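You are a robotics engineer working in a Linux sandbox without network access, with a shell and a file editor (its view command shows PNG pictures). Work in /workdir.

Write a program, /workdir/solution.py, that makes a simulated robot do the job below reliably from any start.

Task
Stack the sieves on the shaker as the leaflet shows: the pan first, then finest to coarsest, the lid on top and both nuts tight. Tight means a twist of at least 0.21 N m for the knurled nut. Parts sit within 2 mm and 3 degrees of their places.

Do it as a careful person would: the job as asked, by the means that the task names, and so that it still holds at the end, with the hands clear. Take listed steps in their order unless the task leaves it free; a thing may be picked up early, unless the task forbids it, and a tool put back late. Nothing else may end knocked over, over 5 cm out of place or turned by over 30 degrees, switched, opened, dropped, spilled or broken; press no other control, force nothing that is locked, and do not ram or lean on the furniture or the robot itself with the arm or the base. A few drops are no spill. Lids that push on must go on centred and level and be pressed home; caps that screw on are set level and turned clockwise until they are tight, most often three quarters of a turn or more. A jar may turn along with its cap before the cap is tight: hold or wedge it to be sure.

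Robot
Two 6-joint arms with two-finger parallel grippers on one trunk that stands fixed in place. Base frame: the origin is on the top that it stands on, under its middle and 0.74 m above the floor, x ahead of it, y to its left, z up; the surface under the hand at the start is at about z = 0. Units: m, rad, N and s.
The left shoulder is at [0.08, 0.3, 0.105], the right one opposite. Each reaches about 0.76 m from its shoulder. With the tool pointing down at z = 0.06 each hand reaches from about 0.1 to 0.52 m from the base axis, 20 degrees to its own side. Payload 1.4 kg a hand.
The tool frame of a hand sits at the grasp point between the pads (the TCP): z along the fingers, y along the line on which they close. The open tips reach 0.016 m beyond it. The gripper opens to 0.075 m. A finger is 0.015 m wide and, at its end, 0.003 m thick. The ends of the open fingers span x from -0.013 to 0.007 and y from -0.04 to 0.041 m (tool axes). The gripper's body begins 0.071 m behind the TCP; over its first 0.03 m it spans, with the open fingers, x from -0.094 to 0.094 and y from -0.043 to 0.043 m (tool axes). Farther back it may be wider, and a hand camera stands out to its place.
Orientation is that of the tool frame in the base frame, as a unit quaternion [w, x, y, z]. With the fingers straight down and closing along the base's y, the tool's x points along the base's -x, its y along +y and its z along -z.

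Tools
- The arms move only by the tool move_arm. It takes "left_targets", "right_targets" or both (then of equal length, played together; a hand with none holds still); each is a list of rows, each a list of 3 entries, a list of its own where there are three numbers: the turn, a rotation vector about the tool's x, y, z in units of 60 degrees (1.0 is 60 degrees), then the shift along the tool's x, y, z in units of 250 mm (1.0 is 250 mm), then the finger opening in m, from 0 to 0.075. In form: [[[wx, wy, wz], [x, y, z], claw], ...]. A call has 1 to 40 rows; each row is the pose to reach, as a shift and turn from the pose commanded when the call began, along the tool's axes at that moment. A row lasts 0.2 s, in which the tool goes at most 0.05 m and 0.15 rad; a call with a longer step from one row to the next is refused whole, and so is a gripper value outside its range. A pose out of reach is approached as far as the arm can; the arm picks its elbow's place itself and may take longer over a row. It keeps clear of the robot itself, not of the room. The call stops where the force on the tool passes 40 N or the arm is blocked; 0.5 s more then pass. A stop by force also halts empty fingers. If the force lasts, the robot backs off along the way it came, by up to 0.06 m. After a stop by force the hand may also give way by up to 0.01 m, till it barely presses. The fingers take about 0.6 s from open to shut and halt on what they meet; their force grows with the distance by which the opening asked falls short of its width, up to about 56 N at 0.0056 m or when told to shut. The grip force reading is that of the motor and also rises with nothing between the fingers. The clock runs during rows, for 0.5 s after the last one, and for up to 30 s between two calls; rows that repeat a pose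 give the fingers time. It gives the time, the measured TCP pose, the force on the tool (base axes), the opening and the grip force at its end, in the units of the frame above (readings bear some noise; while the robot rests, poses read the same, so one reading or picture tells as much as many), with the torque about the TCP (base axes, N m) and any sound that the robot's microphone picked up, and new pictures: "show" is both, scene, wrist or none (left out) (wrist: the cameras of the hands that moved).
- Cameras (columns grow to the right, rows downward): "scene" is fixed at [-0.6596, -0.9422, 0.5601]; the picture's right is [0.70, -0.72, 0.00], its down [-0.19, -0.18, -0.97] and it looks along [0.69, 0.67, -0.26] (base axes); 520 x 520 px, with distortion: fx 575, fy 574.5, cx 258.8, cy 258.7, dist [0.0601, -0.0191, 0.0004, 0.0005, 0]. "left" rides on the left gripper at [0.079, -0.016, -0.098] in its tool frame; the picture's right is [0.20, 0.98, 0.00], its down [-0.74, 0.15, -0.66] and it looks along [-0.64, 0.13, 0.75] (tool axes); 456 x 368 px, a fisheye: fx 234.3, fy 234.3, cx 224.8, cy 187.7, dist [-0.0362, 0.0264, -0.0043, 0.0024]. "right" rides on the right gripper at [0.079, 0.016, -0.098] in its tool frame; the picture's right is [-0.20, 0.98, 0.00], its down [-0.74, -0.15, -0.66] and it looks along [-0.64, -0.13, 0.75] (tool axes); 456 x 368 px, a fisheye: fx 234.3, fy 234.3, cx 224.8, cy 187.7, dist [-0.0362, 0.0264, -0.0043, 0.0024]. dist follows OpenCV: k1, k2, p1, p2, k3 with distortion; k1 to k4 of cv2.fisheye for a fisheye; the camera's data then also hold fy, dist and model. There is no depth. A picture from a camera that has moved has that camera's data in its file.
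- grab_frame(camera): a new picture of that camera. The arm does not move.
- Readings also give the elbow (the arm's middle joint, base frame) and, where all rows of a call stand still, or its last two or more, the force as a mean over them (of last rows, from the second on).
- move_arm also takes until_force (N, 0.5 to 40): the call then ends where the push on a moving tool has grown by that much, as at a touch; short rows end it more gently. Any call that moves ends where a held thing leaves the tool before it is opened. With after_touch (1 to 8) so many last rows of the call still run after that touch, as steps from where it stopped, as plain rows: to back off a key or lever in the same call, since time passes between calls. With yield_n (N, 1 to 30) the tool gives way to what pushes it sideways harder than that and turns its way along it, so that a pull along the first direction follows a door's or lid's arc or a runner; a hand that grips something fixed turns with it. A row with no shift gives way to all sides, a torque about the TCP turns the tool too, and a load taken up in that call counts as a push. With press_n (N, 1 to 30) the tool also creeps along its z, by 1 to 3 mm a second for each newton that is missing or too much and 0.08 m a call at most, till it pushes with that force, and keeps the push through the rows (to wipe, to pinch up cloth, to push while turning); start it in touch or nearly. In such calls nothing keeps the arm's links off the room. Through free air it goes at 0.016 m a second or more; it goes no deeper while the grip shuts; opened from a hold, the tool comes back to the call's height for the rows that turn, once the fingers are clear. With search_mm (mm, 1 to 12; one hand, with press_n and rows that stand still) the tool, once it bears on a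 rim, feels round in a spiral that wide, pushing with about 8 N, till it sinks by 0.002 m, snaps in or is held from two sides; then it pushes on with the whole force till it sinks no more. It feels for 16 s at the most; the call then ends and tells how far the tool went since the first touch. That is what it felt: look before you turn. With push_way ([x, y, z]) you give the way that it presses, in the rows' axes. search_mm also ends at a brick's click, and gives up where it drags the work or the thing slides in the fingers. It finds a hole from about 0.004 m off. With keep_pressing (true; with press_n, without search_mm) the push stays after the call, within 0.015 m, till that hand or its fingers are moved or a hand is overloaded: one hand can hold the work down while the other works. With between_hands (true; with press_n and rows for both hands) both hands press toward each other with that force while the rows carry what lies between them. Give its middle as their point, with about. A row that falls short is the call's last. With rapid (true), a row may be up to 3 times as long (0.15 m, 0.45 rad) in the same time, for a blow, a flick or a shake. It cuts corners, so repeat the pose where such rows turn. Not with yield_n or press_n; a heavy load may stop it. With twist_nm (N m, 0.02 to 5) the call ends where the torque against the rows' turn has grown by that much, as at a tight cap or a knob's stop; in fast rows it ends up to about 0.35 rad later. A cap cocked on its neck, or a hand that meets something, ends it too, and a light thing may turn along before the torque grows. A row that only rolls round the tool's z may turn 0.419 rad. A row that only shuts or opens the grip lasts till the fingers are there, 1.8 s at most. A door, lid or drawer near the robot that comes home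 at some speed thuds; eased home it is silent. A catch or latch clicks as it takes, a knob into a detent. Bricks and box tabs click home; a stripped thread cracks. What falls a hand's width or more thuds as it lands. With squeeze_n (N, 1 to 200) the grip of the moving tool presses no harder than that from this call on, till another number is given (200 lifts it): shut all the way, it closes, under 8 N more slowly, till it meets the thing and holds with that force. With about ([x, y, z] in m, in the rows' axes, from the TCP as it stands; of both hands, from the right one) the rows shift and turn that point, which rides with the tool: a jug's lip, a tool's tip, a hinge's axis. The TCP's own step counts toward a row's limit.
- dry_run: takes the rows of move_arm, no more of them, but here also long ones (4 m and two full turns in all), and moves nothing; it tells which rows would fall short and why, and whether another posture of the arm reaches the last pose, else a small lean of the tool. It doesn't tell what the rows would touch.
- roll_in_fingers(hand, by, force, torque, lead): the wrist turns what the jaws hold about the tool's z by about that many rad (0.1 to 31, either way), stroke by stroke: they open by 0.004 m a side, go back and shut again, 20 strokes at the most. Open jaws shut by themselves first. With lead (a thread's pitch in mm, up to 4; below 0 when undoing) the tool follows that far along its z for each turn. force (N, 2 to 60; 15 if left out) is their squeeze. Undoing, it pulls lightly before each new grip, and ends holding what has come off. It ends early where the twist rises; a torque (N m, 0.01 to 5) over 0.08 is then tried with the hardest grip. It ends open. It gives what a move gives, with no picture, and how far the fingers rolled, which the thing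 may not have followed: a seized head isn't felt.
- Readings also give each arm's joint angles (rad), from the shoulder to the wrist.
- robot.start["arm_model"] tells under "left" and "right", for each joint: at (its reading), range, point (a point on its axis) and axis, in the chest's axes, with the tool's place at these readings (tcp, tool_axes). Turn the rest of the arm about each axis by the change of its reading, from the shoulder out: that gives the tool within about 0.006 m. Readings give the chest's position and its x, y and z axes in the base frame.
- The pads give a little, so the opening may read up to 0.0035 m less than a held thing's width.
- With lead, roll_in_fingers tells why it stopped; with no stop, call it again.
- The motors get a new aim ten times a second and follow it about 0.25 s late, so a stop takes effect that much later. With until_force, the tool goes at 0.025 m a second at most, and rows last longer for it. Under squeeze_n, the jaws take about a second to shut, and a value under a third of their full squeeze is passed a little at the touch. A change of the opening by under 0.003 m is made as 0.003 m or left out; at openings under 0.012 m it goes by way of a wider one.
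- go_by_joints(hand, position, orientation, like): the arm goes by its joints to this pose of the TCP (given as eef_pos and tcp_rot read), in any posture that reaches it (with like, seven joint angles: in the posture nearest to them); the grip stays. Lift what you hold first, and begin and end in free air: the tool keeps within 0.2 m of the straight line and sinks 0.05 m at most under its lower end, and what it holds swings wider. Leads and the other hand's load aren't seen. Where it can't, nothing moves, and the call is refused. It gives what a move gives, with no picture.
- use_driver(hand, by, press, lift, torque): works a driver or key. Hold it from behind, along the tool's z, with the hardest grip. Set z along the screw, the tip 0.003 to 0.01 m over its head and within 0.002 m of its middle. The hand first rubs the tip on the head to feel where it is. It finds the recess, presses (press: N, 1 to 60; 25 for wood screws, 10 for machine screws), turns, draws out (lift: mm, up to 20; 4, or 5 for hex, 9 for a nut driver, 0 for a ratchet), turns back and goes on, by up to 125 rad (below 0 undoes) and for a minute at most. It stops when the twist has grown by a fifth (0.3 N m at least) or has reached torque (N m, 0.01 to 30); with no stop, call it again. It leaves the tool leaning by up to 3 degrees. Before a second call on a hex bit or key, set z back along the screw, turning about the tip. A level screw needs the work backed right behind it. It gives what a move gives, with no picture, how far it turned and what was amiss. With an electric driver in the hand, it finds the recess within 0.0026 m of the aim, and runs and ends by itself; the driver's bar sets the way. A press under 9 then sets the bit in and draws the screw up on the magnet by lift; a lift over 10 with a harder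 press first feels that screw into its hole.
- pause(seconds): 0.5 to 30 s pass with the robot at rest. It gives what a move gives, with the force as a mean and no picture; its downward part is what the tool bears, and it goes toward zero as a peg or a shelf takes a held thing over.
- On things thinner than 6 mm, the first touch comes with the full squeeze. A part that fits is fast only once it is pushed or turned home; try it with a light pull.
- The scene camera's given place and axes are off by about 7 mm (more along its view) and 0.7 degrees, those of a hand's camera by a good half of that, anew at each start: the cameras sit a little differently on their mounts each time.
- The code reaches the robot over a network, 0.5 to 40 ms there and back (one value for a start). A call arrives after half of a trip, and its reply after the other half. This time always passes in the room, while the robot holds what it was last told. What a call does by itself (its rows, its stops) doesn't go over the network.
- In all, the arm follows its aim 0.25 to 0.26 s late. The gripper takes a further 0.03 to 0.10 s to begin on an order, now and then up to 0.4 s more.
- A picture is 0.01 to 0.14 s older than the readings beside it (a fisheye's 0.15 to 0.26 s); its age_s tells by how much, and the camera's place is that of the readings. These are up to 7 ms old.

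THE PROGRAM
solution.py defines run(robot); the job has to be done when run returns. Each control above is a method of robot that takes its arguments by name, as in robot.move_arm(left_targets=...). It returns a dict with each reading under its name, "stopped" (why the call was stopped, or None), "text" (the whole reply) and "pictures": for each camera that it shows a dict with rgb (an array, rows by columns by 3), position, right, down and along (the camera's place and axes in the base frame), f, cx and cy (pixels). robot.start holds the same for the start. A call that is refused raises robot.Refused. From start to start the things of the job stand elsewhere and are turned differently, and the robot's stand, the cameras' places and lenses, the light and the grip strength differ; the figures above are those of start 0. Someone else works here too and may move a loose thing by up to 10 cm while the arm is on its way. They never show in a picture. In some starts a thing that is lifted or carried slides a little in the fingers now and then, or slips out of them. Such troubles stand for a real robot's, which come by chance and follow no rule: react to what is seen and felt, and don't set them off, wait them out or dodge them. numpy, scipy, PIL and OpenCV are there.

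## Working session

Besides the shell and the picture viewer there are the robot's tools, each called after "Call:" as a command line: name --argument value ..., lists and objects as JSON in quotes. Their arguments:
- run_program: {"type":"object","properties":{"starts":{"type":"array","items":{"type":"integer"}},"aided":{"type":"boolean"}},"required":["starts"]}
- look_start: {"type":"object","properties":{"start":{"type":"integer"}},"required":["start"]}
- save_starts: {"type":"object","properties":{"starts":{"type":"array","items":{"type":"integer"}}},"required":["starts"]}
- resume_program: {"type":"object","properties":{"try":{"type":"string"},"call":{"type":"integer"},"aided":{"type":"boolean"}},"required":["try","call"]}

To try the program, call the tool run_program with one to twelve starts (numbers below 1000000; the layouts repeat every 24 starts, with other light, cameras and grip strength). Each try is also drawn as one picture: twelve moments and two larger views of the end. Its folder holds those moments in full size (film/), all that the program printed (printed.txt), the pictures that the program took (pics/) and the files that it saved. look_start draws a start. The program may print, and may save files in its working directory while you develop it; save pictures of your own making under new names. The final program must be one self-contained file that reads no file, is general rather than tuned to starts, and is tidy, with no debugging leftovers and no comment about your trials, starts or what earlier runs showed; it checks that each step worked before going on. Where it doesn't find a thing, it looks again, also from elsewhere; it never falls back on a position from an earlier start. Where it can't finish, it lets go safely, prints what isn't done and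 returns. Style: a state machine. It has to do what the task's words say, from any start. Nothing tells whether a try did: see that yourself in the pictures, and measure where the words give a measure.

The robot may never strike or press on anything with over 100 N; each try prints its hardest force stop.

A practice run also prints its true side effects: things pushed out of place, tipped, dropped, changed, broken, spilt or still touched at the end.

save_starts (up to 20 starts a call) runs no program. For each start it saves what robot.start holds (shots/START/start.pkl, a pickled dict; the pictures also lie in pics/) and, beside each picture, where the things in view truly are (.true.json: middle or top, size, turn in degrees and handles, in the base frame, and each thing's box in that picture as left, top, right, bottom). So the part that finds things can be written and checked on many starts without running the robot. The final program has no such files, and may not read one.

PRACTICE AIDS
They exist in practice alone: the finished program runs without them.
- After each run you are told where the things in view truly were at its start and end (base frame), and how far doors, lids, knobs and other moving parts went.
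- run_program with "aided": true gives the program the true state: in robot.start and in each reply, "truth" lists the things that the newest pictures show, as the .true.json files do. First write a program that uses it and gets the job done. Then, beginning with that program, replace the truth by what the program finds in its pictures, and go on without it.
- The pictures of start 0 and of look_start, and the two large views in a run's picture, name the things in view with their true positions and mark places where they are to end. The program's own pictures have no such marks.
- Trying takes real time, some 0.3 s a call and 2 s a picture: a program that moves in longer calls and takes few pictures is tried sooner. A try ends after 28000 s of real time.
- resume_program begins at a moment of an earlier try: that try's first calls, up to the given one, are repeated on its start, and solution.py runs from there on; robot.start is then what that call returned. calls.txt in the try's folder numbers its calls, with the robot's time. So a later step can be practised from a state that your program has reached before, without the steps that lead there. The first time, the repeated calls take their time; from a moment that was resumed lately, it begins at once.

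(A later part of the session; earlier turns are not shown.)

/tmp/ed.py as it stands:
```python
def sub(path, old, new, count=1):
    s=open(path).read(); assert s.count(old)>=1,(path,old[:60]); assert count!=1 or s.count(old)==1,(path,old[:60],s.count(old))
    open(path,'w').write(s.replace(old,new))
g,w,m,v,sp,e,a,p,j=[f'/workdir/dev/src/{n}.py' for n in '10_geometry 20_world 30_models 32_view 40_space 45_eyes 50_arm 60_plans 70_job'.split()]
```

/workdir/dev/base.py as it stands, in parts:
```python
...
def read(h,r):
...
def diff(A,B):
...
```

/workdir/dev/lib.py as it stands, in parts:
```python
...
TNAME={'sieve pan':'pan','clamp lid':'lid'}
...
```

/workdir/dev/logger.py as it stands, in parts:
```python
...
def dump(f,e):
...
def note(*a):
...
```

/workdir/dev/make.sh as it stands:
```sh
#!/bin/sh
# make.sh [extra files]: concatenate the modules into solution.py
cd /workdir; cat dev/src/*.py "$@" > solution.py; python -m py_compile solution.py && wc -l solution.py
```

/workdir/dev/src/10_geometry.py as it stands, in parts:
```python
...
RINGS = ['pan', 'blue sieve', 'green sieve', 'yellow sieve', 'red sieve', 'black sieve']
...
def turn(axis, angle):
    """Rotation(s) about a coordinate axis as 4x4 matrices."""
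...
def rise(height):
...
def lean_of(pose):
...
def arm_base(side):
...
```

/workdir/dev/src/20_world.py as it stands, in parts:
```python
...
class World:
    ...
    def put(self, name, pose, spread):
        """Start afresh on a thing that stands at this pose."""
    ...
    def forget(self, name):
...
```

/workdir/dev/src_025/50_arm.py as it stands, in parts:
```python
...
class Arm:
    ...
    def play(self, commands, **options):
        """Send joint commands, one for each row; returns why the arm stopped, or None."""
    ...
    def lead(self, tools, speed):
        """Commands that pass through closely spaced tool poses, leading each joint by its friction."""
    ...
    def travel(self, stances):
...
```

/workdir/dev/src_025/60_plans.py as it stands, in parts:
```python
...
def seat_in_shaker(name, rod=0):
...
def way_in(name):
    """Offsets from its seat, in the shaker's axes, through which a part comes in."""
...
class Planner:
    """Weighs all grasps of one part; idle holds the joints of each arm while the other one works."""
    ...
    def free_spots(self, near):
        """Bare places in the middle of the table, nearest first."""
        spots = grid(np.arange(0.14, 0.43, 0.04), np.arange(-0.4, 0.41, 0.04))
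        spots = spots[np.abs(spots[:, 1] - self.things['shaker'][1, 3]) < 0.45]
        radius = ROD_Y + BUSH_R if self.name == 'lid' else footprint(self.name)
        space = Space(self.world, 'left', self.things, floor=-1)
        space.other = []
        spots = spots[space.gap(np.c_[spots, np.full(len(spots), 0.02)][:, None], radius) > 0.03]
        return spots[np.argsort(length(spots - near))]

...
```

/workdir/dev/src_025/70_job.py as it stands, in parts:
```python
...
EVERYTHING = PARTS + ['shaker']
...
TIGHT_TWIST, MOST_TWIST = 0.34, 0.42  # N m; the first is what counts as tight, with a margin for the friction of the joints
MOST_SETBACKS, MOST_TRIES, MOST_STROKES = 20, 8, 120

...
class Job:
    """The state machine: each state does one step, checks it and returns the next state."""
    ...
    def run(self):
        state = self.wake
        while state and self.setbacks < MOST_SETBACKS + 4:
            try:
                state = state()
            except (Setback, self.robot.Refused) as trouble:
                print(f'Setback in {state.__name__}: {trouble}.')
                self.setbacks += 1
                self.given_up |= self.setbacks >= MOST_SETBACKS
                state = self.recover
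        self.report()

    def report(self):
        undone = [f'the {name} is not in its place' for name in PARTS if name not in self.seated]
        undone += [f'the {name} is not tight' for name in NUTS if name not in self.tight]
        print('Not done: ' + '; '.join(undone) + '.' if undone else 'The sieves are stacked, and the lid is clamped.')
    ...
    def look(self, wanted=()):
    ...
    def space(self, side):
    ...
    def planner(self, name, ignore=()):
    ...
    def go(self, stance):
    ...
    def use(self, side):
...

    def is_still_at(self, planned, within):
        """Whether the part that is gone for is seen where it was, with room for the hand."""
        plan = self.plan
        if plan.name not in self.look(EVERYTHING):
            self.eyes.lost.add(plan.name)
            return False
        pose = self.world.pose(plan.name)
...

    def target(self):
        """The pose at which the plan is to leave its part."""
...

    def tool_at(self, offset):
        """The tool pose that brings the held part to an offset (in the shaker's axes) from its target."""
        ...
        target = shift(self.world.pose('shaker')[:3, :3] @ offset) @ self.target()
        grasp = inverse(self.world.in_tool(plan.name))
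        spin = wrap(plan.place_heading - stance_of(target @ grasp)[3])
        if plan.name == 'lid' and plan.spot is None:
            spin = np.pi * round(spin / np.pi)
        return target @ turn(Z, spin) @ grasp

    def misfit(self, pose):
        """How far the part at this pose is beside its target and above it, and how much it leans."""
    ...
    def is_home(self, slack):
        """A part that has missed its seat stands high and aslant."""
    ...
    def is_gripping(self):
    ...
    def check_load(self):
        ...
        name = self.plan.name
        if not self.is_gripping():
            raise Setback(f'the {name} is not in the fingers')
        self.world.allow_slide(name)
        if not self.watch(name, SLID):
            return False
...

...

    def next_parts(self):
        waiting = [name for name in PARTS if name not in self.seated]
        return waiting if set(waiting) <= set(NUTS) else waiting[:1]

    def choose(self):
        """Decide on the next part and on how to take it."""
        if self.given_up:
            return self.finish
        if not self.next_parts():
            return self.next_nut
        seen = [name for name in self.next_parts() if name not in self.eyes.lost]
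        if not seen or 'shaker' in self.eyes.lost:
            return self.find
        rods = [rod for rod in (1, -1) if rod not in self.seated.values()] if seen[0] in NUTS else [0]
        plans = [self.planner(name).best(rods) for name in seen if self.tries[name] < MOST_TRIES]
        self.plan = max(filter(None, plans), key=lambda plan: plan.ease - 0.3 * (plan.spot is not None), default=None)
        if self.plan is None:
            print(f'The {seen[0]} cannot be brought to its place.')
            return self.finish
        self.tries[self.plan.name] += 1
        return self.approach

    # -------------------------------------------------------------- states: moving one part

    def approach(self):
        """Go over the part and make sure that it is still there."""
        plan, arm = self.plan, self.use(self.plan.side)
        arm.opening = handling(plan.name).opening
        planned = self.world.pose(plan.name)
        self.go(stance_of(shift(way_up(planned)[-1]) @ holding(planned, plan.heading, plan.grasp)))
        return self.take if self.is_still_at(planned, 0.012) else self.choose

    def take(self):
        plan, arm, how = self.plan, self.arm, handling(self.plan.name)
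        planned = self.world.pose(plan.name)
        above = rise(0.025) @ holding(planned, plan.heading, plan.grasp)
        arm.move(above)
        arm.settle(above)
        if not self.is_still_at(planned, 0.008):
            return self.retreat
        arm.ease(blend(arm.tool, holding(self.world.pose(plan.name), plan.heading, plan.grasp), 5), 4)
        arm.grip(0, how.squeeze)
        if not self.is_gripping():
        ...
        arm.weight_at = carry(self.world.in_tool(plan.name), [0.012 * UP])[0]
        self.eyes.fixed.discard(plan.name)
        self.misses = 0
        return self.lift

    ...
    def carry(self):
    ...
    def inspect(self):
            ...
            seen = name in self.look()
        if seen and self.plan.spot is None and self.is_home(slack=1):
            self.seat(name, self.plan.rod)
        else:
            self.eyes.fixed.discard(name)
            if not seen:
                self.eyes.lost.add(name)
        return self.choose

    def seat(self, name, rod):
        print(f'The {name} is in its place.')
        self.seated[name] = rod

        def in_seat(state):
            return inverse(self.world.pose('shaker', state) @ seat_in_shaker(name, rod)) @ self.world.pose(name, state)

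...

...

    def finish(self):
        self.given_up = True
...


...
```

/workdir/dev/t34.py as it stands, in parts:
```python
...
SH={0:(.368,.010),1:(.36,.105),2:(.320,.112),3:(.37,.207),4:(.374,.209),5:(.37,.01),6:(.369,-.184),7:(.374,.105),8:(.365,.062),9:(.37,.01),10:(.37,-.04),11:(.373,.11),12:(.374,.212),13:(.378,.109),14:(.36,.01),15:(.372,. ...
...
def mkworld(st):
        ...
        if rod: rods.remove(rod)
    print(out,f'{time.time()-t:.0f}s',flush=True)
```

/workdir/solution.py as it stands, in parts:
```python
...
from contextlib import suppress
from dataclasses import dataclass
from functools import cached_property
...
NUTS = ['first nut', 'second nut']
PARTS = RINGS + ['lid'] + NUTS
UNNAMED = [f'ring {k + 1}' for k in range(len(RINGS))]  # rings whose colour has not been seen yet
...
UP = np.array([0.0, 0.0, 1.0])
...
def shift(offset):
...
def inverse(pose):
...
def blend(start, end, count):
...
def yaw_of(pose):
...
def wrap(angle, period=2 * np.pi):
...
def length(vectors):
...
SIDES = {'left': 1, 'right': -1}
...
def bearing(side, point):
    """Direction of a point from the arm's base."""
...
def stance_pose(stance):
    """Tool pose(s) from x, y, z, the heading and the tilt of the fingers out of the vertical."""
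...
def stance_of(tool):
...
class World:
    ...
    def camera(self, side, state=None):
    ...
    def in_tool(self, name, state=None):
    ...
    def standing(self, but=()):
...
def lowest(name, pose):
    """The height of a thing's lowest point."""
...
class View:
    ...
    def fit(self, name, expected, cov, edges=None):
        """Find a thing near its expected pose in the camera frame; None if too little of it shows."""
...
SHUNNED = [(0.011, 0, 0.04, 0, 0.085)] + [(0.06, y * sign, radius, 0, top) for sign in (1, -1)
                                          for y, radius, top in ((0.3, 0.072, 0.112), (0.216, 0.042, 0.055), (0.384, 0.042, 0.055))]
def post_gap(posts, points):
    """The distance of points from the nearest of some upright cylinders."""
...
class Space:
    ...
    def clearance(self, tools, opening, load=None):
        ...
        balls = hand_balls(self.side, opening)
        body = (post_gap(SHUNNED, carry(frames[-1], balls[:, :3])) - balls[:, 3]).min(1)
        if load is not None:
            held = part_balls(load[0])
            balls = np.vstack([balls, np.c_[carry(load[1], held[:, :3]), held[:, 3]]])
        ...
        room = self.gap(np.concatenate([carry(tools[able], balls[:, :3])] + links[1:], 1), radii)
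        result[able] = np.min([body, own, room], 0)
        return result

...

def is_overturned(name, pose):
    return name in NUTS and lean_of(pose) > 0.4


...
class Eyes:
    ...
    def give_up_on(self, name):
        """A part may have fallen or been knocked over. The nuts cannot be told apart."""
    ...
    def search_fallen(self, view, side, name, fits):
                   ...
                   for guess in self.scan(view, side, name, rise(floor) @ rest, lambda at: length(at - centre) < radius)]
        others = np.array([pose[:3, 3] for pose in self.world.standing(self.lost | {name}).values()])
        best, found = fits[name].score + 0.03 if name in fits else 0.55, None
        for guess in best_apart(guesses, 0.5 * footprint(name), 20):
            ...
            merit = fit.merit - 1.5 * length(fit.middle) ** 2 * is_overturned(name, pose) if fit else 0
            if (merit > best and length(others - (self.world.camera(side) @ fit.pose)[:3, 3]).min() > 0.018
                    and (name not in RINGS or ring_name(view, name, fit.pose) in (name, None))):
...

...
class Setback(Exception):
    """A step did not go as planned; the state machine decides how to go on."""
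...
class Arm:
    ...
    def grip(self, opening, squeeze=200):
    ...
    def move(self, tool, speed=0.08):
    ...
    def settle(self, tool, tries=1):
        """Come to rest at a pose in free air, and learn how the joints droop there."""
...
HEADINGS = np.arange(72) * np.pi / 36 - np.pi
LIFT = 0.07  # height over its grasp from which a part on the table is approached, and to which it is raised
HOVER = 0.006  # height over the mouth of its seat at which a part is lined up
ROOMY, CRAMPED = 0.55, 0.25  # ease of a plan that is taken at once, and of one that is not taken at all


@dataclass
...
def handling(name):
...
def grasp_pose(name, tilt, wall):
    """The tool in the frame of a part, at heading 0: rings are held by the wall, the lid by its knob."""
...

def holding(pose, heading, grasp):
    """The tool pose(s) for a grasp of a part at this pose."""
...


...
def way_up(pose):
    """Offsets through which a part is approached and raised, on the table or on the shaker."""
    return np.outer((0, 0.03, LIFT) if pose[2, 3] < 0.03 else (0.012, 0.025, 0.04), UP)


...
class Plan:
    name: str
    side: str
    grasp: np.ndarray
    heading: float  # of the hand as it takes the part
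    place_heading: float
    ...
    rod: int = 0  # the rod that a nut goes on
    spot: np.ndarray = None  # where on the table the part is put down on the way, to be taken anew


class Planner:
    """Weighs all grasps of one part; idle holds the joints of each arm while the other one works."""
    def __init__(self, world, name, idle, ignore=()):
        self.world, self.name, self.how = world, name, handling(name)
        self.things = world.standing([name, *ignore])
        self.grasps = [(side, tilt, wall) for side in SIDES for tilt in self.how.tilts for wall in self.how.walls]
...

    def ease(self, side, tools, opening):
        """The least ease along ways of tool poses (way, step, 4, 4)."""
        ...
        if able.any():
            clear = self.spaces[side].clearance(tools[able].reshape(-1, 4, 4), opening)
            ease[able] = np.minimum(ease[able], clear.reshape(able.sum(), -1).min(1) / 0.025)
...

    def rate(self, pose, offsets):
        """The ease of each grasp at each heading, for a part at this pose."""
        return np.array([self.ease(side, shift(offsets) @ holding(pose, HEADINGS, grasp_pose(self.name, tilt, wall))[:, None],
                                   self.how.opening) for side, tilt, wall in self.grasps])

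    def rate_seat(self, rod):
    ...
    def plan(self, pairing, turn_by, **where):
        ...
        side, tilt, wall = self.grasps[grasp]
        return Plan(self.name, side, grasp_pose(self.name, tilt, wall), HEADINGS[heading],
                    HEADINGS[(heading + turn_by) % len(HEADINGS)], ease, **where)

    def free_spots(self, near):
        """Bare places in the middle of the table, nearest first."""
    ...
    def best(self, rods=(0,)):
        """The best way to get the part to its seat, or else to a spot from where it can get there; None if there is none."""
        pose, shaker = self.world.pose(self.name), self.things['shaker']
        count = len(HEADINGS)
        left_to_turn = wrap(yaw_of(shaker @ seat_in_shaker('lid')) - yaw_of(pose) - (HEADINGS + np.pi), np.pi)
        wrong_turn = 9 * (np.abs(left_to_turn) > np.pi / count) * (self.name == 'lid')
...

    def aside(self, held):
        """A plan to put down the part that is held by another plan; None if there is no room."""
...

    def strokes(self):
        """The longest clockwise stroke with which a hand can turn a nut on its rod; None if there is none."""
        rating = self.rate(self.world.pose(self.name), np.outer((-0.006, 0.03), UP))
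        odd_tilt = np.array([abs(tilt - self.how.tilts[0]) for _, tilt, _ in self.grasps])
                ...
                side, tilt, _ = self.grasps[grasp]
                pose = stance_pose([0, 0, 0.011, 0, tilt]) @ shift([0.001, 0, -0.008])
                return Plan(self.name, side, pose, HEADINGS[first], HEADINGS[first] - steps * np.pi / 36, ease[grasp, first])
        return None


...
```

View /workdir/view/a.png

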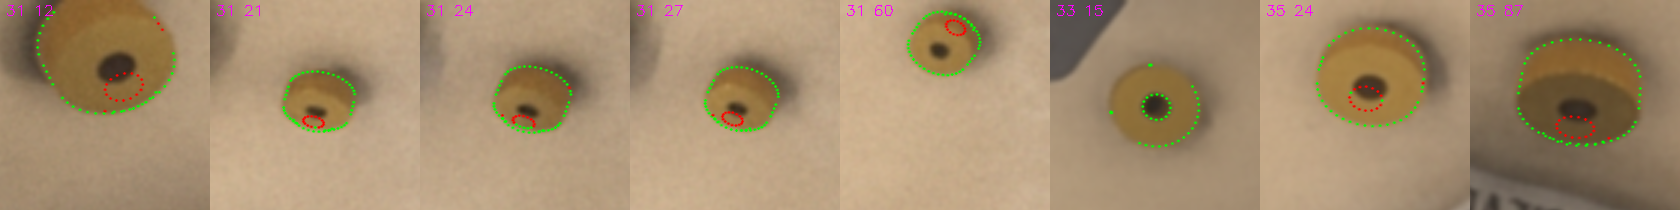

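View /workdir/view/b.png

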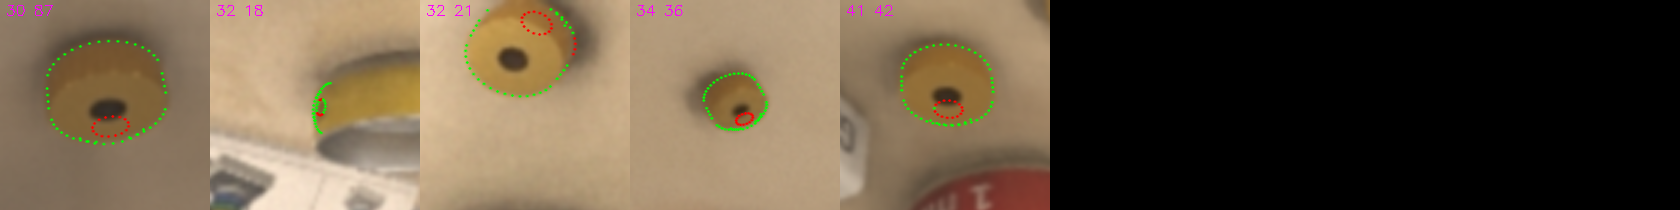

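```bash
cd /workdir; cat > /tmp/e2.py <<'EOF'
exec(open('/tmp/ed.py').read())
sub(e,'''        others = np.array([pose[:3, 3] for pose in self.world.standing(self.lost | {name}).values()])
''','''        others = middle_of(np.array(list(self.world.standing(self.lost | {name}).values())))
''')
sub(e,'''length(others - (self.world.camera(side) @ fit.pose)[:3, 3]).min() > 0.018''','''length(others - middle_of(self.world.camera(side) @ fit.pose)).min() > 0.022''')
sub(e,'''def is_overturned(name, pose):''','''def middle_of(pose):
    """A point on a part's axis that is near the middle of a nut's knurl."""
    return carry(pose, [0.0115 * UP])[..., 0, :]


def is_overturned(name, pose):''')
# ---- space: the hand's body and the table
sub(sp,'''        body = (post_gap(SHUNNED, carry(frames[-1], balls[:, :3])) - balls[:, 3]).min(1)
''','''        body = (post_gap(SHUNNED, carry(frames[-1], balls[:, :3])) - balls[:, 3]).min(1)
        table = (carry(tools[able], balls[:, :3])[..., 2] - balls[:, 3] + 0.008)[:, balls[:, 2] < -0.05].min(1)
''')
sub(sp,'np.min([body, own, room], 0)','np.min([body, table, own, room], 0)')
# ---- plans
sub(p,'''that is not taken at all
''','''that is not taken at all
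TIPS = ((0.8, -0.6), (-0.6, 0.8), (0.8, -0.3), (-0.3, 0.8), (0.5, 0.5))  # tilts at which an overturned nut is taken and put down
''')
sub(p,'''def holding(pose, heading, grasp):''','''def grip_frame(name, pose):
    """The pose for which a part is grasped: an overturned nut is taken as if an upright one stood there."""
    if not is_overturned(name, pose):
        return pose
    x, y, z = middle_of(pose)
    return shift([x, y, max(z, lowest(name, pose) + 0.0095) - 0.0115])


def holding(pose, heading, grasp):''')
sub(p,'''    """Offsets through which a part is approached and raised, on the table or on the shaker."""
    return np.outer((0, 0.03, LIFT) if pose[2, 3] < 0.03 else (0.012, 0.025, 0.04), UP)
''','''    """Offsets through which a part is approached and raised, on the table or on top of something."""
    return np.outer((0, 0.03, LIFT) if pose[2, 3] < 0.02 else (0.012, 0.025, 0.04), pose[:3, Z])
''')
sub(p,'''    side: str
    grasp: np.ndarray
''','''    pose: np.ndarray  # of the part when the plan was made
    side: str
    grasp: np.ndarray
''')
sub(p,'''to be taken anew

''','''to be taken anew
    place_tilt: float = None  # of the fingers as they put down a nut that they tip over

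''')
sub(p,'''        self.world, self.name, self.how = world, name, handling(name)
''','''        self.world, self.name, self.pose, self.how = world, name, world.pose(name), handling(name)
''')
sub(p,'''    def rate(self, pose, offsets):
        """The ease of each grasp at each heading, for a part at this pose."""
        return np.array([self.ease(side, shift(offsets) @ holding(pose, HEADINGS, grasp_pose(self.name, tilt, wall))[:, None],
                                   self.how.opening) for side, tilt, wall in self.grasps])
''','''    def ease_round(self, side, grasp, pose, offsets):
        """The ease of a grasp at each heading, for a part at this pose."""
        return self.ease(side, shift(offsets) @ holding(pose, HEADINGS, grasp)[:, None])

    def rate(self, pose, offsets):
        return np.array([self.ease_round(side, grasp_pose(self.name, tilt, wall), pose, offsets) for side, tilt, wall in self.grasps])
''')
sub(p,'def ease(self, side, tools, opening):','def ease(self, side, tools):')
sub(p,'reshape(-1, 4, 4), opening)','reshape(-1, 4, 4), self.how.opening)')
sub(p,'return Plan(self.name, side, grasp_pose(self.name, tilt, wall), HEADINGS[heading],','return Plan(self.name, self.pose, side, grasp_pose(self.name, tilt, wall), HEADINGS[heading],')
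sub(p,'''        pose, shaker = self.world.pose(self.name), self.things['shaker']
        count = len(HEADINGS)
''','''        if is_overturned(self.name, self.pose):
            return self.tipping()
        pose, shaker, count = self.pose, self.things['shaker'], len(HEADINGS)
''')
s=open(p).read();i=s.index('    def aside(self, held):');k=s.index('    def strokes(self):')
s=s[:i]+'''    def roomy_place(self, side, grasps):
        """The nearest bare spot, with a heading, at which a hand has room for all these grasps; None if there is none."""
        for spot in self.free_spots(self.pose[:2, 3]):
            there = shift([*spot, 0])
            ease = np.min([self.ease_round(side, grasp, there, way_up(there)) for grasp in grasps], 0)
            if ease.max() > ROOMY:
                return spot, HEADINGS[(ease - 0.1 * np.abs(HEADINGS - bearing(side, spot))).argmax()]
        return None

    def aside(self, held):
        """A plan to put down the part that is held by another plan; None if there is no room."""
        place = self.roomy_place(held.side, [held.grasp])
        return place and replace(held, spot=place[0], place_heading=place[1])

    def tipping(self):
        """A plan that tips an overturned nut from its head onto its rim, or from there onto its foot; None if there is none.

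        Where the hand has no room for that, the nut is only brought to a place where it has.
        """
        frame, axis = grip_frame(self.name, self.pose), self.pose[:3, Z]
        places = {side: self.roomy_place(side, [grasp_pose(self.name, tilt, 0) for tilt in TIPS[0]]) for side in SIDES}
        for take_tilt, place_tilt in TIPS:
            grasp, plans = grasp_pose(self.name, take_tilt, 0), []
            tools = holding(frame, HEADINGS, grasp)
            lean = np.arccos((grasp_pose(self.name, place_tilt, 0) @ inverse(tools))[:, Z, :3] @ axis)
            helps = (lean < 0.55) | (np.abs(lean - 1.6) < 0.2) | (take_tilt == place_tilt)
            askew = np.abs(tools[:, :3, Y] @ axis)
            for side in filter(places.get, SIDES):
                ease = self.ease_round(side, grasp, frame, way_up(frame)) * helps * (askew < 0.1)
                best, (spot, place_heading) = (ease - 2 * askew * (ease > 0)
                                               - 0.1 * np.abs(HEADINGS - bearing(side, frame[:2, 3]))).argmax(), places[side]
                plans.append(Plan(self.name, self.pose, side, grasp, HEADINGS[best], place_heading, ease[best], 0, spot, place_tilt))
            if any(plan.ease > CRAMPED for plan in plans):
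                return max(plans, key=lambda plan: plan.ease)
        return None

'''+s[k:]
open(p,'w').write(s)
sub(p,'self.rate(self.world.pose(self.name), np.outer((-0.006, 0.03), UP))','self.rate(self.pose, np.outer((-0.006, 0.03), UP))')
sub(p,'''                pose = stance_pose([0, 0, 0.011, 0, tilt]) @ shift([0.001, 0, -0.008])
                return Plan(self.name, side, pose, HEADINGS[first], HEADINGS[first] - steps * np.pi / 36, ease[grasp, first])
''','''                return Plan(self.name, self.pose, side, stance_pose([0, 0, 0.011, 0, tilt]) @ shift([0.001, 0, -0.008]),
                            HEADINGS[first], HEADINGS[first] - steps * np.pi / 36, ease[grasp, first])
''')
sub(g,'import dataclass','import dataclass, replace')
# ---- job
sub(j,'MOST_STROKES = 20, 8, 120','MOST_STROKES = 20, 12, 120')
s=open(j).read();i=s.index('    def is_still_at(');k=s.index('    def target(self):')
s=s[:i]+'''    def taking(self):
        """The tool pose at which the plan takes its part, and the offsets through which it comes there."""
        frame = grip_frame(self.plan.name, self.world.pose(self.plan.name))
        return holding(frame, self.plan.heading, self.plan.grasp), way_up(frame)

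    def is_as_planned(self):
        """Whether the part that is gone for is seen to lie as it did, with room for the hand."""
        plan = self.plan
        if plan.name not in self.look(EVERYTHING):
            self.eyes.lost.add(plan.name)
            return False
        pose, (tool, offsets) = self.world.pose(plan.name), self.taking()
        return (length(middle_of(pose) - middle_of(plan.pose)) < 0.015 and length(pose[:3, Z] - plan.pose[:3, Z]) < 0.15
                and (plan.name != 'lid' or abs(wrap(yaw_of(pose) - yaw_of(plan.pose), np.pi)) < 0.12)
                and self.planner(plan.name).ease(plan.side, (shift(offsets) @ tool)[None])[0] > CRAMPED / 2)

'''+s[k:]
open(j,'w').write(s)
sub(j,'''        grasp = inverse(self.world.in_tool(plan.name))
        spin =''','''        grasp = inverse(self.world.in_tool(plan.name))
        if plan.place_tilt is not None:
            tool = stance_pose([0, 0, 0, plan.place_heading, plan.place_tilt])
            nut = tool @ inverse(grasp)
            return target @ shift(-np.r_[middle_of(nut)[:2], lowest(plan.name, nut)]) @ tool
        spin =''')
s=open(j).read();i=s.index('    def next_parts(self):');k=s.index('        arm.grip(0, how.squeeze)')
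s=s[:i]+'''    def next_parts(self):
        waiting = [name for name in PARTS if name not in self.seated]
        return waiting if set(waiting) <= set(NUTS) else waiting[:1]

    def choose(self):
        """Decide on the next part and on how to take it; where there seems to be no way, look afresh."""
        if not self.next_parts() and not self.given_up:
            return self.next_nut
        if self.given_up or any(self.tries[name] >= MOST_TRIES for name in self.next_parts()):
            return self.finish
        seen = [name for name in self.next_parts() if name not in self.eyes.lost]
        if not seen or 'shaker' in self.eyes.lost:
            return self.find
        rods = [rod for rod in (1, -1) if rod not in self.seated.values()] if seen[0] in NUTS else [0]
        plans = [self.planner(name).best(rods) for name in seen]
        self.plan = max(filter(None, plans), key=lambda plan: plan.ease - 0.3 * (plan.spot is not None), default=None)
        if self.plan is None:
            print(f'There is no way to bring the {seen[0]} to its place.')
            self.tries[seen[0]] += 3
            self.eyes.lost.update(seen, UNNAMED)
            return self.find
        self.tries[self.plan.name] += 1
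        return self.approach

    # -------------------------------------------------------------- states: moving one part

    def approach(self):
        """Go over the part and make sure that it is still there."""
        self.use(self.plan.side).opening = handling(self.plan.name).opening
        tool, offsets = self.taking()
        self.go(stance_of(shift(offsets[-1]) @ tool))
        return self.take if self.is_as_planned() else self.choose

    def take(self):
        plan, arm, how = self.plan, self.arm, handling(self.plan.name)
        tool, offsets = self.taking()
        above = shift(0.025 * offsets[1] / length(offsets[1])) @ tool
        arm.move(above)
        arm.settle(above)
        if not self.is_as_planned() or length(self.taking()[0][:3, 3] - tool[:3, 3]) > 0.008:
            return self.retreat
        arm.ease(blend(arm.tool, self.taking()[0], 5), 4)
'''+s[k:]
open(j,'w').write(s)
sub(j,'''        if not self.is_gripping():
            raise Setback(f'the fingers missed the {plan.name}')
        shove''','''        if not self.is_gripping():
            self.eyes.give_up_on(plan.name)
            raise Setback(f'the fingers missed the {plan.name}')
        shove''')
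sub(j,'''        self.eyes.fixed.discard(plan.name)
        self.misses = 0
''','''        self.eyes.fallen.pop(plan.name, None)
        self.misses = 0
''')
sub(j,'''        if seen and self.plan.spot is None and self.is_home(slack=1):
            self.seat(name, self.plan.rod)
        else:
            self.eyes.fixed.discard(name)
            if not seen:
                self.eyes.lost.add(name)
        return self.choose
''','''        self.eyes.fixed.discard(name)
        if seen and self.plan.spot is None and self.is_home(slack=1):
            self.seat(name, self.plan.rod)
        elif not seen or self.plan.spot is None or self.plan.place_tilt is not None:
            self.eyes.give_up_on(name)
            self.look([name])
        return self.choose
''')
sub(j,'''        self.seated[name] = rod
''','''        self.seated[name] = rod
        self.eyes.fixed.add(name)
        self.eyes.fallen.pop(name, None)
''')
sub(j,'''            self.eyes.lost.add(name)
            arm.weight = 0
''','''            self.eyes.give_up_on(name)
            arm.weight = 0
''')
EOF
python /tmp/e2.py; ./dev/make.sh; python -m pyflakes solution.py; grep -n "def find" -A16 dev/src/70_job.py
```

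```text
2127 solution.py
224:    def find(self):
225-        """Look for the missing things, first where they were last seen."""
226-        wanted = ['shaker'] if 'shaker' in self.eyes.lost else self.next_parts()
227-        places = [self.world.pose(name)[:2, 3] for name in wanted + UNNAMED if name in self.world.known]
228-        sights = [(side, place + step) for place in places for side in SIDES for step in ((0, 0), (-0.08, 0.05), (0.08, -0.05))
229-                  if length(place - arm_base(side)[:2]) < 0.55]
230-        sights += [(side, sight(side, *place)) for side in SIDES for place in SIGHTS + MORE_SIGHTS]
231-        self.look_round(sights, wanted)
232-        if set(wanted) <= self.eyes.lost:
233-            print(f'The {wanted[0]} is nowhere to be seen.')
234-            return self.finish
235-        return self.choose
236-
237-    def next_parts(self):
238-        waiting = [name for name in PARTS if name not in self.seated]
239-        return waiting if set(waiting) <= set(NUTS) else waiting[:1]
240-
python3.13: No module named pyflakes
```

```bash
cd /workdir; cat > /tmp/e3.py <<'EOF'
exec(open('/tmp/ed.py').read())
sub(j,"elif not seen or self.plan.spot is None or self.plan.place_tilt is not None:","elif not seen or self.plan.place_tilt is not None:")
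sub(j,"middle_of(plan.pose)) < 0.015","middle_of(plan.pose)) < 0.02")
sub(j,'''                state = self.recover
        self.report()
''','''                state = self.recover
        if self.world.holder:
            with suppress(Setback, self.robot.Refused):
                self.let_down()
        self.report()
''')
sub(j,'''                self.misses = 0
                return self.bring_over
''','''                self.misses, self.setbacks = 0, self.setbacks + 1
                return self.bring_over
''')
sub(j,'''    def finish(self):''','''    def let_down(self):
        """The last resort for a part that is still held: lower it until it rests on something, and let go."""
        arm, name = self.arm, self.plan.name
        on_table = rise(-lowest(name, self.world.pose(name))) @ arm.tool
        arm.play(arm.lead(blend(arm.tool, on_table, 12), 0.03), until_force=20)
        arm.grip(handling(name).release)
        arm.move(rise(0.04) @ arm.tool)

    def finish(self):''')
EOF
python /tmp/e3.py; ./dev/make.sh
cat > dev/drop.py <<'EOF'

# ---- drop experiment (development only)
MOST_SETBACKS, MOST_TRIES = 40, 24
_carry=Job.carry;DROPS={};RNG=[None]
def carry_(self):
    if RNG[0] is None:
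        RNG[0]=np.random.default_rng(int(self.robot.start['pictures']['left']['rgb'].sum()))
        DROPS.update({n:(2 if n in NUTS else int(RNG[0].random()<RING_P)) for n in PARTS});note('DROPS',DROPS)
    p,arm=self.plan,self.arm;n=p.name
    if DROPS[n] and p.spot is None and self.misfit(self.world.pose(n))[0]>.06:
        DROPS[n]-=1
        route=self.space(arm.side).route(stance_of(arm.tool),stance_of(self.tool_at(way_in(n)[0])),arm.gap,(n,self.world.in_tool(n)))
        S=np.vstack([np.linspace(a,b,40) for a,b in zip(route,route[1:])]);way=np.r_[0,np.cumsum(length(np.diff(S[:,:3],axis=0)))]
        d=RNG[0].uniform(-.08,.25);k=int(np.searchsorted(way,min(d,.8*way[-1])))
        if k>3: arm.travel([S[0]]+[r for i,r in enumerate(route) if 0<i*40<k]+[S[k]])
        note('DROP',n,'from',self.world.pose(n)[:3,3])
        if n in RINGS:
            arm.grip(0,1);arm.play([arm.command]*8)
            if self.is_gripping(): note('still held');arm.grip(.012);arm.play([arm.command]*3)
        else: arm.grip(handling(n).width+.004);arm.play([arm.command]*2)
        arm.grip(0)
        r=self.robot.grab_frame(camera='scene');dump('drops.pkl',dict(name=n,t=NOW[0],truth=r.get('truth'),frm=self.world.pose(n)))
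        note('LANDED',[(t['centre'],t.get('tilt')) for t in r.get('truth') or [] if TNAME.get(t['name'],t['name'])==('knurled nut' if n in NUTS else n)])
        raise Setback('dropped on purpose')
    return _carry(self)
Job.carry=carry_;RING_P=.3
Job.next_nut=lambda self:self.finish
EOF
cat > dev/t53.py <<'EOF'
# tipping planner over positions and attitudes
__name__='x';exec(open('/workdir/dev/t34.py').read())
rng=np.random.default_rng(0);cnt={}
for st in (0,2,6,15):
    w=mkworld(st)
    for n in PARTS[:7]: w.put(n,w.pose('shaker')@seat_in_shaker(n),[0]*6)
    n=NUTS[0]
    for k in range(8):
        xy=np.array([rng.uniform(.12,.48),rng.uniform(-.45,.5)])
        if length(xy-SH[st])<.11 or min(length(xy-arm_base(s)[:2]) for s in SIDES)<.1: continue
        P=turn(Z,rng.uniform(0,6.28))@turn(Y,(np.pi,np.pi/2)[k%2]);P=shift([*xy,-lowest(n,P)])@P;out=f'{st} {xy.round(2)} {lean_of(P):.1f}:';t=time.time()
        for _ in range(5):
            w.put(n,P,[0]*6);p=Planner(w,n,w.joints).best([1,-1])
            if p is None: out+=' NONE';break
            out+=f' {p.side[0].upper()}{stance_of(p.grasp)[4]:.1f}>{p.place_tilt}/{p.ease:.2f}'+('' if p.spot is None else f'@{p.spot.round(2)} h{p.heading:.1f}>{p.place_heading:.1f}')
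            if p.place_tilt is None: break
            Q=stance_pose([0,0,0,p.place_heading,p.place_tilt])@inverse(holding(grip_frame(n,P),p.heading,p.grasp))@P
            l=lean_of(Q);way=np.arctan2(Q[1,2],Q[0,2]);P=turn(Z,way)@turn(Y,0 if l<.7 else np.pi/2 if l<2 else np.pi);P=shift([*p.spot,-lowest(n,P)])@P
        print(out,f'{time.time()-t:.0f}s',flush=True)
EOF
export OMP_NUM_THREADS=1 OPENBLAS_NUM_THREADS=1; (timeout 500 python dev/t34.py 0 2 6 15 21 > /tmp/a.txt 2>&1 & timeout 500 python dev/t53.py > /tmp/b.txt 2>&1; wait); cat /tmp/a.txt /tmp/b.txt
```

```text
2138 solution.py
0: pan:R0.6/1.0 blu:L0.6/0.8 gre:R0.6/0.8 yel:L0.6/0.8 red:L0.6/0.8 bla:L0.6/0.8 lid:R0.8/1.0 fir:R0.7/0.7 sec:L0.7/0.7 4s
2: pan:R0.6/1.0 blu:L0.8/0.8 gre:L0.6/0.8 yel:L0.6/0.8 red:L0.6/0.8 bla:L0.6/0.8 lid:L0.8/1.0 fir:L0.7/0.7 sec:L0.7/0.7 3s
6: pan:R0.6/1.0 blu:L0.8/0.8 gre:R0.6/0.8 yel:R0.8/0.7 red:R0.6/0.8 bla:R0.6/0.8 lid:R0.8/1.0 fir:R0.7/0.7 sec:R0.7/0.7 3s
15: pan:L0.8/1.0 blu:L0.6/0.8 gre:L0.6/0.8 yel:L0.6/0.8 red:L0.6/0.8 bla:L0.6/0.8 lid:L0.8/1.0 fir:L0.7/0.7 3s
21: pan:R0.6/1.0 blu:L0.6/0.8 gre:R0.6/0.8 yel:L0.6/0.8 red:R0.6/0.8 bla:L0.8/0.8 lid:R0.8/1.0 fir:L0.6/0.7>[0.38 0.08] fir:R0.7/0.7 sec:R0.7/0.7 8s
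0 [ 0.35 -0.19] 3.1: L0.8>-0.6/0.76@[0.26 0.16] h-1.0>0.8 R0.8>-0.6/0.92@[ 0.26 -0.12] h0.8>-0.7 R0.7>None/0.74 2s
0 [0.45 0.13] 3.1: L0.8>-0.6/0.35@[0.26 0.16] h-1.7>0.8 R0.8>-0.6/0.92@[ 0.26 -0.12] h0.8>-0.7 R0.7>None/0.74 2s
0 [0.32 0.44] 1.6: L0.8>-0.6/0.60@[0.34 0.4 ] h1.9>-1.1 L0.7>None/0.74 1s
0 [0.18 0.37] 3.1: L0.8>-0.6/0.26@[0.26 0.4 ] h1.7>1.8 L0.8>-0.6/0.70@[0.26 0.4 ] h1.7>1.8 L0.7>None/0.74 2s
0 [ 0.23 -0.05] 1.6: L0.5>0.5/1.00@[0.26 0.16] h0.2>0.8 L-0.6>0.8/0.49@[0.26 0.16] h0.8>0.8 L0.7>None/0.74 2s
2 [0.16 0.19] 3.1: R0.8>-0.6/0.76@[ 0.22 -0.04] h1.4>-0.4 R0.8>-0.6/0.88@[ 0.22 -0.04] h-0.3>-0.4 L0.7>None/0.74 4s
2 [ 0.34 -0.09] 1.6: R0.5>0.5/1.00@[ 0.26 -0.08] h0.0>-0.6 R-0.6>0.8/0.65@[ 0.26 -0.08] h-0.7>-0.6 L0.7>None/0.74 4s
2 [0.47 0.2 ] 3.1: L0.8>-0.6/0.76@[0.38 0.36] h-0.5>-1.3 L0.8>-0.6/0.76@[0.38 0.36] h-1.2>-1.3 L0.7>None/0.74 1s
2 [ 0.37 -0.08] 1.6: R0.5>0.5/1.00@[ 0.26 -0.08] h0.9>-0.6 R-0.6>0.8/0.65@[ 0.26 -0.08] h-0.7>-0.6 L0.7>None/0.74 4s
2 [0.23 0.01] 1.6: NONE 2s
2 [ 0.46 -0.11] 3.1: R0.8>-0.6/0.76@[ 0.34 -0.2 ] h0.4>-1.1 L0.8>-0.6/0.92@[0.34 0.36] h-1.1>-1.2 L0.7>None/0.74 3s
6 [ 0.24 -0.08] 3.1: L0.8>-0.6/0.76@[0.26 0.08] h-0.9>0.6 L0.8>-0.6/0.90@[0.26 0.08] h0.5>0.6 R0.7>None/0.74 4s
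6 [0.2  0.14] 1.6: L-0.6>0.8/0.47@[0.22 0.12] h0.5>0.5 R0.7>None/0.74 3s
6 [0.42 0.3 ] 3.1: L0.8>-0.6/0.76@[0.38 0.24] h0.0>1.3 L0.8>-0.6/0.76@[0.38 0.24] h1.2>1.3 L0.6>None/0.74@[0.38 0.04] h-1.2>-1.2 9s
6 [ 0.44 -0.39] 1.6: NONE 2s
6 [ 0.17 -0.02] 3.1: L0.8>-0.6/0.76@[0.26 0.08] h-1.2>0.6 L0.8>-0.6/0.90@[0.26 0.08] h0.5>0.6 R0.7>None/0.74 4s
6 [ 0.2 -0.4] 1.6: NONE 2s
6 [ 0.19 -0.36] 3.1: NONE 2s
6 [0.23 0.19] 1.6: L0.8>-0.6/0.61@[0.26 0.2 ] h-1.8>-1.8 R0.7>None/0.74 2s
15 [ 0.46 -0.1 ] 3.1: L0.8>-0.6/0.76@[0.26 0.08] h-0.8>0.6 R0.8>-0.6/0.92@[ 0.22 -0.04] h0.6>-0.4 L0.7>None/0.74 2s
15 [0.35 0.43] 1.6: NONE 2s
15 [0.46 0.02] 3.1: L0.8>-0.6/0.76@[0.26 0.08] h-0.6>0.6 R0.8>-0.6/0.92@[ 0.22 -0.04] h0.6>-0.4 L0.7>None/0.74 2s
15 [0.34 0.5 ] 1.6: L0.5>0.5/1.00@[0.26 0.08] h-0.3>0.6 L-0.6>0.8/0.47@[0.26 0.08] h0.6>0.6 L0.7>None/0.74 3s
15 [0.3  0.05] 1.6: R0.8>-0.6/0.92@[ 0.22 -0.04] h1.8>-0.4 L0.7>None/0.74 1s
15 [0.27 0.25] 3.1: L0.8>-0.6/0.68@[0.26 0.08] h0.2>0.6 R0.8>-0.6/0.92@[ 0.22 -0.04] h0.6>-0.4 L0.7>None/0.74 2s
15 [ 0.46 -0.34] 1.6: R-0.6>0.8/0.55@[ 0.3  -0.12] h-1.7>2.1 L0.7>None/0.74 1s
```

```bash
cd /workdir; cat > dev/t54.py <<'EOF'
__name__='x';exec(open('/workdir/dev/t34.py').read())
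for st in (6,15,2,0,16,17):
    w=mkworld(st)
    for n in PARTS[:7]: w.put(n,w.pose('shaker')@seat_in_shaker(n),[0]*6)
    n=NUTS[0];w.forget(NUTS[1]);pl=Planner(w,n,w.joints)
    for side in SIDES:
        print(st,side,SH[st],'rows x=.14...42, columns y=-.48...48')
        for x in np.arange(.14,.47,.04):
            row=''
            for y in np.arange(-.48,.49,.04):
                there=shift([x,y,0]);e=np.min([pl.ease_round(side,grasp_pose(n,t,0),there,way_up(there)) for t in TIPS[0]],0).max()
                row+=' .' if e<.1 else f' {min(int(e*10),9)}'
            print(f'{x:.2f}',row)
    if st==2: break
EOF
export OMP_NUM_THREADS=1 OPENBLAS_NUM_THREADS=1; python dev/t54.py
```

```text
6 left (0.369, -0.184) rows x=.14...42, columns y=-.48...48
0.14  . . . . . . . . . . . . . . 1 1 1 1 . . . . 1 . .
0.18  . . . . . . . . . . . 1 . 1 1 4 4 3 1 1 1 . 1 1 .
0.22  . . . . . . . . . . 1 2 4 5 5 5 5 4 4 3 1 1 1 1 .
0.26  . . . . . . . . . . . 1 4 4 5 6 5 5 5 4 1 1 . 1 .
0.30  . . . . . . . . . . . . 3 4 4 5 5 5 5 5 1 1 . . .
0.34  . . . . . . . . . . . . . 3 4 4 5 5 6 5 1 1 . 1 .
0.38  . . . . . . . . . . . . . . . 3 5 4 5 5 1 1 . . .
0.42  . . . . . . . . . . . . . . . 1 2 2 4 4 1 . . . .
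0.46  . . . . . . . . . . . . . . . . . . . . . . . . .
6 right (0.369, -0.184) rows x=.14...42, columns y=-.48...48
0.14  4 4 1 . . . . . 1 . 1 . . . . . . . . . . . . . .
0.18  5 4 3 1 . 1 1 3 2 1 1 . . 1 . . . . . . . . . . .
0.22  5 5 4 4 3 3 4 4 1 1 . 1 3 2 1 . . . . . . . . . .
0.26  6 5 2 1 1 1 1 1 1 . . 1 . 1 . . . . . . . . . . .
0.30  5 5 1 . 1 . . . . . 1 . . . . . . . . . . . . . .
0.34  4 5 1 1 . . . . . . . 1 1 . . . . . . . . . . . .
0.38  3 5 . . 1 . . . . . . . . . . . . . . . . . . . .
0.42  1 2 2 . 1 . . . . . . . . . . . . . . . . . . . .
0.46  . . . 1 . . . . . . . . . . . . . . . . . . . . .
15 left (0.372, 0.31) rows x=.14...42, columns y=-.48...48
0.14  . . . . . . . . . . . . . . 1 1 1 1 . . . . 1 4 4
0.18  . . . . . . . . . . . 1 . 1 1 4 4 2 1 . . 1 2 4 4
0.22  . . . . . . . . . . 1 2 4 5 5 3 2 1 3 3 3 4 1 1 1
0.26  . . . . . . . . . . . 1 4 4 5 1 1 1 1 1 1 1 1 1 .
0.30  . . . . . . . . . . . . 3 4 4 . 1 1 . . . . 1 1 .
0.34  . . . . . . . . . . . . 1 3 3 . 1 . . . . . . 1 .
0.38  . . . . . . . . . . . . . . 1 . . . . . . . . . .
0.42  . . . . . . . . . . . . . . . 1 . . . . . . . . 1
0.46  . . . . . . . . . . . . . . . . . . . . . . . . .
15 right (0.372, 0.31) rows x=.14...42, columns y=-.48...48
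0.14  4 4 1 . . . . 1 1 1 1 . . . . . . . . . . . . . .
0.18  5 4 3 1 1 1 1 3 4 4 1 1 . 1 . . . . . . . . . . .
0.22  5 5 4 4 3 3 4 4 5 5 5 5 4 2 1 . . . . . . . . . .
0.26  6 5 5 5 5 5 5 5 5 6 5 4 4 1 . . . . . . . . . . .
0.30  5 5 5 5 5 5 5 5 5 5 4 4 3 . . . . . . . . . . . .
0.34  4 5 5 6 5 5 6 5 5 4 4 3 1 . . . . . . . . . . . .
0.38  3 5 4 5 5 5 5 4 5 3 2 . . . . . . . . . . . . . .
0.42  1 1 2 4 4 4 4 2 1 1 . . . . . . . . . . . . . . .
0.46  . . . . . . . . . . . . . . . . . . . . . . . . .
2 left (0.32, 0.112) rows x=.14...42, columns y=-.48...48
0.14  . . . . . . . . . . . . . . . . 1 . . . . . 1 4 4
0.18  . . . . . . . . . . . . . . 1 1 2 3 1 1 . 1 3 4 5
0.22  . . . . . . . . . . 1 . 1 1 . 1 1 . 4 3 3 4 4 5 5
0.26  . . . . . . . . . . . 1 . . . . . . 1 . 1 4 5 5 6
0.30  . . . . . . . . . . . . . . . . . . 1 1 1 5 5 5 5
0.34  . . . . . . . . . . . . . . . . . . 1 . . 5 5 5 4
0.38  . . . . . . . . . . . . . . . . . . 1 . 1 5 4 5 3
0.42  . . . . . . . . . . . . . . . . . . . 3 4 4 2 2 1
0.46  . . . . . . . . . . . . . . . . . . 1 2 . 1 . . .
2 right (0.32, 0.112) rows x=.14...42, columns y=-.48...48
0.14  4 4 1 . . . . 1 1 1 1 . . . . . . . . . . . . . .
0.18  5 4 3 1 1 1 1 3 4 4 1 1 . . . . . . . . . . . . .
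0.22  5 5 4 4 3 3 4 4 5 5 5 5 1 . 1 . . . . . . . . . .
0.26  6 5 5 5 5 5 5 5 5 6 5 3 . . . . . . . . . . . . .
0.30  5 5 5 5 5 5 5 5 5 3 2 1 . . . . . . . . . . . . .
0.34  4 5 5 6 5 5 6 5 5 1 . 1 . . . . . . . . . . . . .
0.38  3 5 4 5 5 5 5 4 5 1 . . . . . . . . . . . . . . .
0.42  1 1 2 4 4 4 4 2 1 1 . . . . . . . . . . . . . . .
0.46  . . . . . . . . . . . . . . . . . . . . . . . . .
```

```bash
cd /workdir; cat > /tmp/e4.py <<'EOF'
exec(open('/tmp/ed.py').read())
sub(p,"TIPS = ((0.8, -0.6), (-0.6, 0.8), (0.8, -0.3), (-0.3, 0.8), (0.5, 0.5))  # tilts at which an overturned nut is taken and put down",
"# The tilts of the fingers as they take an overturned nut and as they put it down; the best pair comes first.\nTIPS = ((0.8, -0.6), (-0.6, 0.8), (0.8, -0.3), (-0.3, 0.8), (0.5, 0.5), (0.25, 0.25), (0, 0))")
sub(p,"np.arange(-0.4, 0.41, 0.04)","np.arange(-0.48, 0.49, 0.04)")
sub(p,"def roomy_place(self, side, grasps):","def roomy_place(self, side, grasps, least):")
sub(p,"if ease.max() > ROOMY:\n                return spot","if ease.max() > least:\n                return spot")
sub(p,"self.roomy_place(held.side, [held.grasp])","self.roomy_place(held.side, [held.grasp], ROOMY)")
sub(p,"for tilt in TIPS[0]]) for side","for tilt in TIPS[0]], 0.42) for side")
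EOF
python /tmp/e4.py; ./dev/make.sh; export OMP_NUM_THREADS=1 OPENBLAS_NUM_THREADS=1; python dev/t53.py
```

```text
2139 solution.py
0 [ 0.35 -0.19] 3.1: L0.8>-0.6/0.76@[0.22 0.12] h-1.0>-2.2 L0.8>-0.6/0.92@[0.22 0.12] h-2.1>-2.2 L0.7>None/0.74 2s
0 [0.45 0.13] 3.1: L0.8>-0.6/0.35@[0.42 0.28] h-1.7>-1.6 L0.8>-0.6/0.64@[0.42 0.28] h-1.5>-1.6 L0.7>None/0.74 2s
0 [0.32 0.44] 1.6: L0.8>-0.6/0.60@[0.3  0.44] h1.9>-0.9 L0.7>None/0.74 1s
0 [0.18 0.37] 3.1: L0.8>-0.6/0.26@[0.22 0.36] h1.7>-0.9 L0.8>-0.6/0.48@[0.22 0.36] h-0.8>-0.9 L0.7>None/0.74 2s
0 [ 0.23 -0.05] 1.6: L0.5>0.5/1.00@[0.22 0.12] h0.2>-2.2 R0.8>-0.6/0.92@[ 0.22 -0.12] h1.0>-0.5 L0.7>None/0.74 2s
2 [0.16 0.19] 3.1: R0.8>-0.6/0.76@[ 0.22 -0.04] h1.4>-0.4 R0.8>-0.6/0.88@[ 0.22 -0.04] h-0.3>-0.4 L0.7>None/0.74 3s
2 [ 0.34 -0.09] 1.6: R0.5>0.5/1.00@[ 0.34 -0.16] h0.0>-1.0 R-0.6>0.8/0.76@[ 0.34 -0.16] h-1.1>-1.0 L0.7>None/0.74 4s
2 [0.47 0.2 ] 3.1: L0.8>-0.6/0.76@[0.42 0.32] h-0.5>1.6 L0.8>-0.6/0.64@[0.42 0.32] h1.5>1.6 L0.7>None/0.74 1s
2 [ 0.37 -0.08] 1.6: R0.5>0.5/1.00@[ 0.38 -0.16] h0.9>1.9 R-0.3>0.8/0.76@[ 0.38 -0.16] h1.9>1.9 L0.7>None/0.74 5s
2 [0.23 0.01] 1.6: NONE 2s
2 [ 0.46 -0.11] 3.1: R0.8>-0.6/0.76@[ 0.38 -0.16] h0.4>1.9 R0.8>-0.6/0.69@[ 0.38 -0.16] h1.8>1.9 L0.7>None/0.74 3s
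6 [ 0.24 -0.08] 3.1: L0.8>-0.6/0.76@[ 0.26 -0.  ] h-0.9>0.5 R0.8>-0.6/0.92@[ 0.22 -0.2 ] h0.5>1.8 R0.7>None/0.74 2s
6 [0.2  0.14] 1.6: L-0.6>0.8/0.47@[0.22 0.16] h0.5>0.6 R0.7>None/0.74 1s
6 [0.42 0.3 ] 3.1: L0.8>-0.6/0.76@[0.38 0.24] h0.0>1.3 L0.8>-0.6/0.76@[0.38 0.24] h1.2>1.3 L0.6>None/0.74@[0.38 0.04] h-1.2>-1.2 9s
6 [ 0.44 -0.39] 1.6: R0.2>0.25/0.65@[ 0.38 -0.44] h-1.0>-1.9 R0.8>-0.6/0.37@[ 0.38 -0.44] h-1.9>-1.9 R0.7>None/0.74 2s
6 [ 0.17 -0.02] 3.1: L0.8>-0.6/0.76@[ 0.26 -0.  ] h-1.2>0.5 R0.8>-0.6/0.92@[ 0.22 -0.2 ] h0.5>1.8 R0.7>None/0.74 2s
6 [ 0.2 -0.4] 1.6: NONE 1s
6 [ 0.19 -0.36] 3.1: R0.8>-0.6/0.37@[ 0.22 -0.4 ] h-1.5>0.7 R0.8>-0.6/0.67@[ 0.22 -0.4 ] h0.6>0.7 R0.7>None/0.74 1s
6 [0.23 0.19] 1.6: L0.8>-0.6/0.61@[0.22 0.2 ] h-1.8>-1.8 R0.7>None/0.74 1s
15 [ 0.46 -0.1 ] 3.1: L0.8>-0.6/0.76@[0.3  0.04] h-0.8>0.7 R0.8>-0.6/0.92@[ 0.26 -0.  ] h0.7>-0.5 L0.7>None/0.74 1s
15 [0.35 0.43] 1.6: NONE 1s
15 [0.46 0.02] 3.1: L0.8>-0.6/0.76@[0.3  0.04] h-0.6>0.7 R0.8>-0.6/0.92@[ 0.26 -0.  ] h0.7>-0.5 L0.7>None/0.74 1s
15 [0.34 0.5 ] 1.6: L0.5>0.5/1.00@[0.18 0.44] h-0.3>2.1 L-0.6>0.8/0.35@[0.18 0.44] h2.1>2.1 L0.7>None/0.74 2s
15 [0.3  0.05] 1.6: R0.8>-0.6/0.92@[ 0.26 -0.  ] h1.8>-0.5 L0.7>None/0.74 0s
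15 [0.27 0.25] 3.1: L0.8>-0.6/0.68@[0.18 0.16] h0.2>-2.1 L0.8>-0.6/0.60@[0.18 0.16] h-2.0>-2.1 L0.7>None/0.74 2s
15 [ 0.46 -0.34] 1.6: R-0.6>0.8/0.55@[ 0.34 -0.12] h-1.7>2.1 L0.7>None/0.74 1s
```

```bash
cd /workdir; ./dev/make.sh dev/logger.py dev/drop.py
```

```text
2251 solution.py
```

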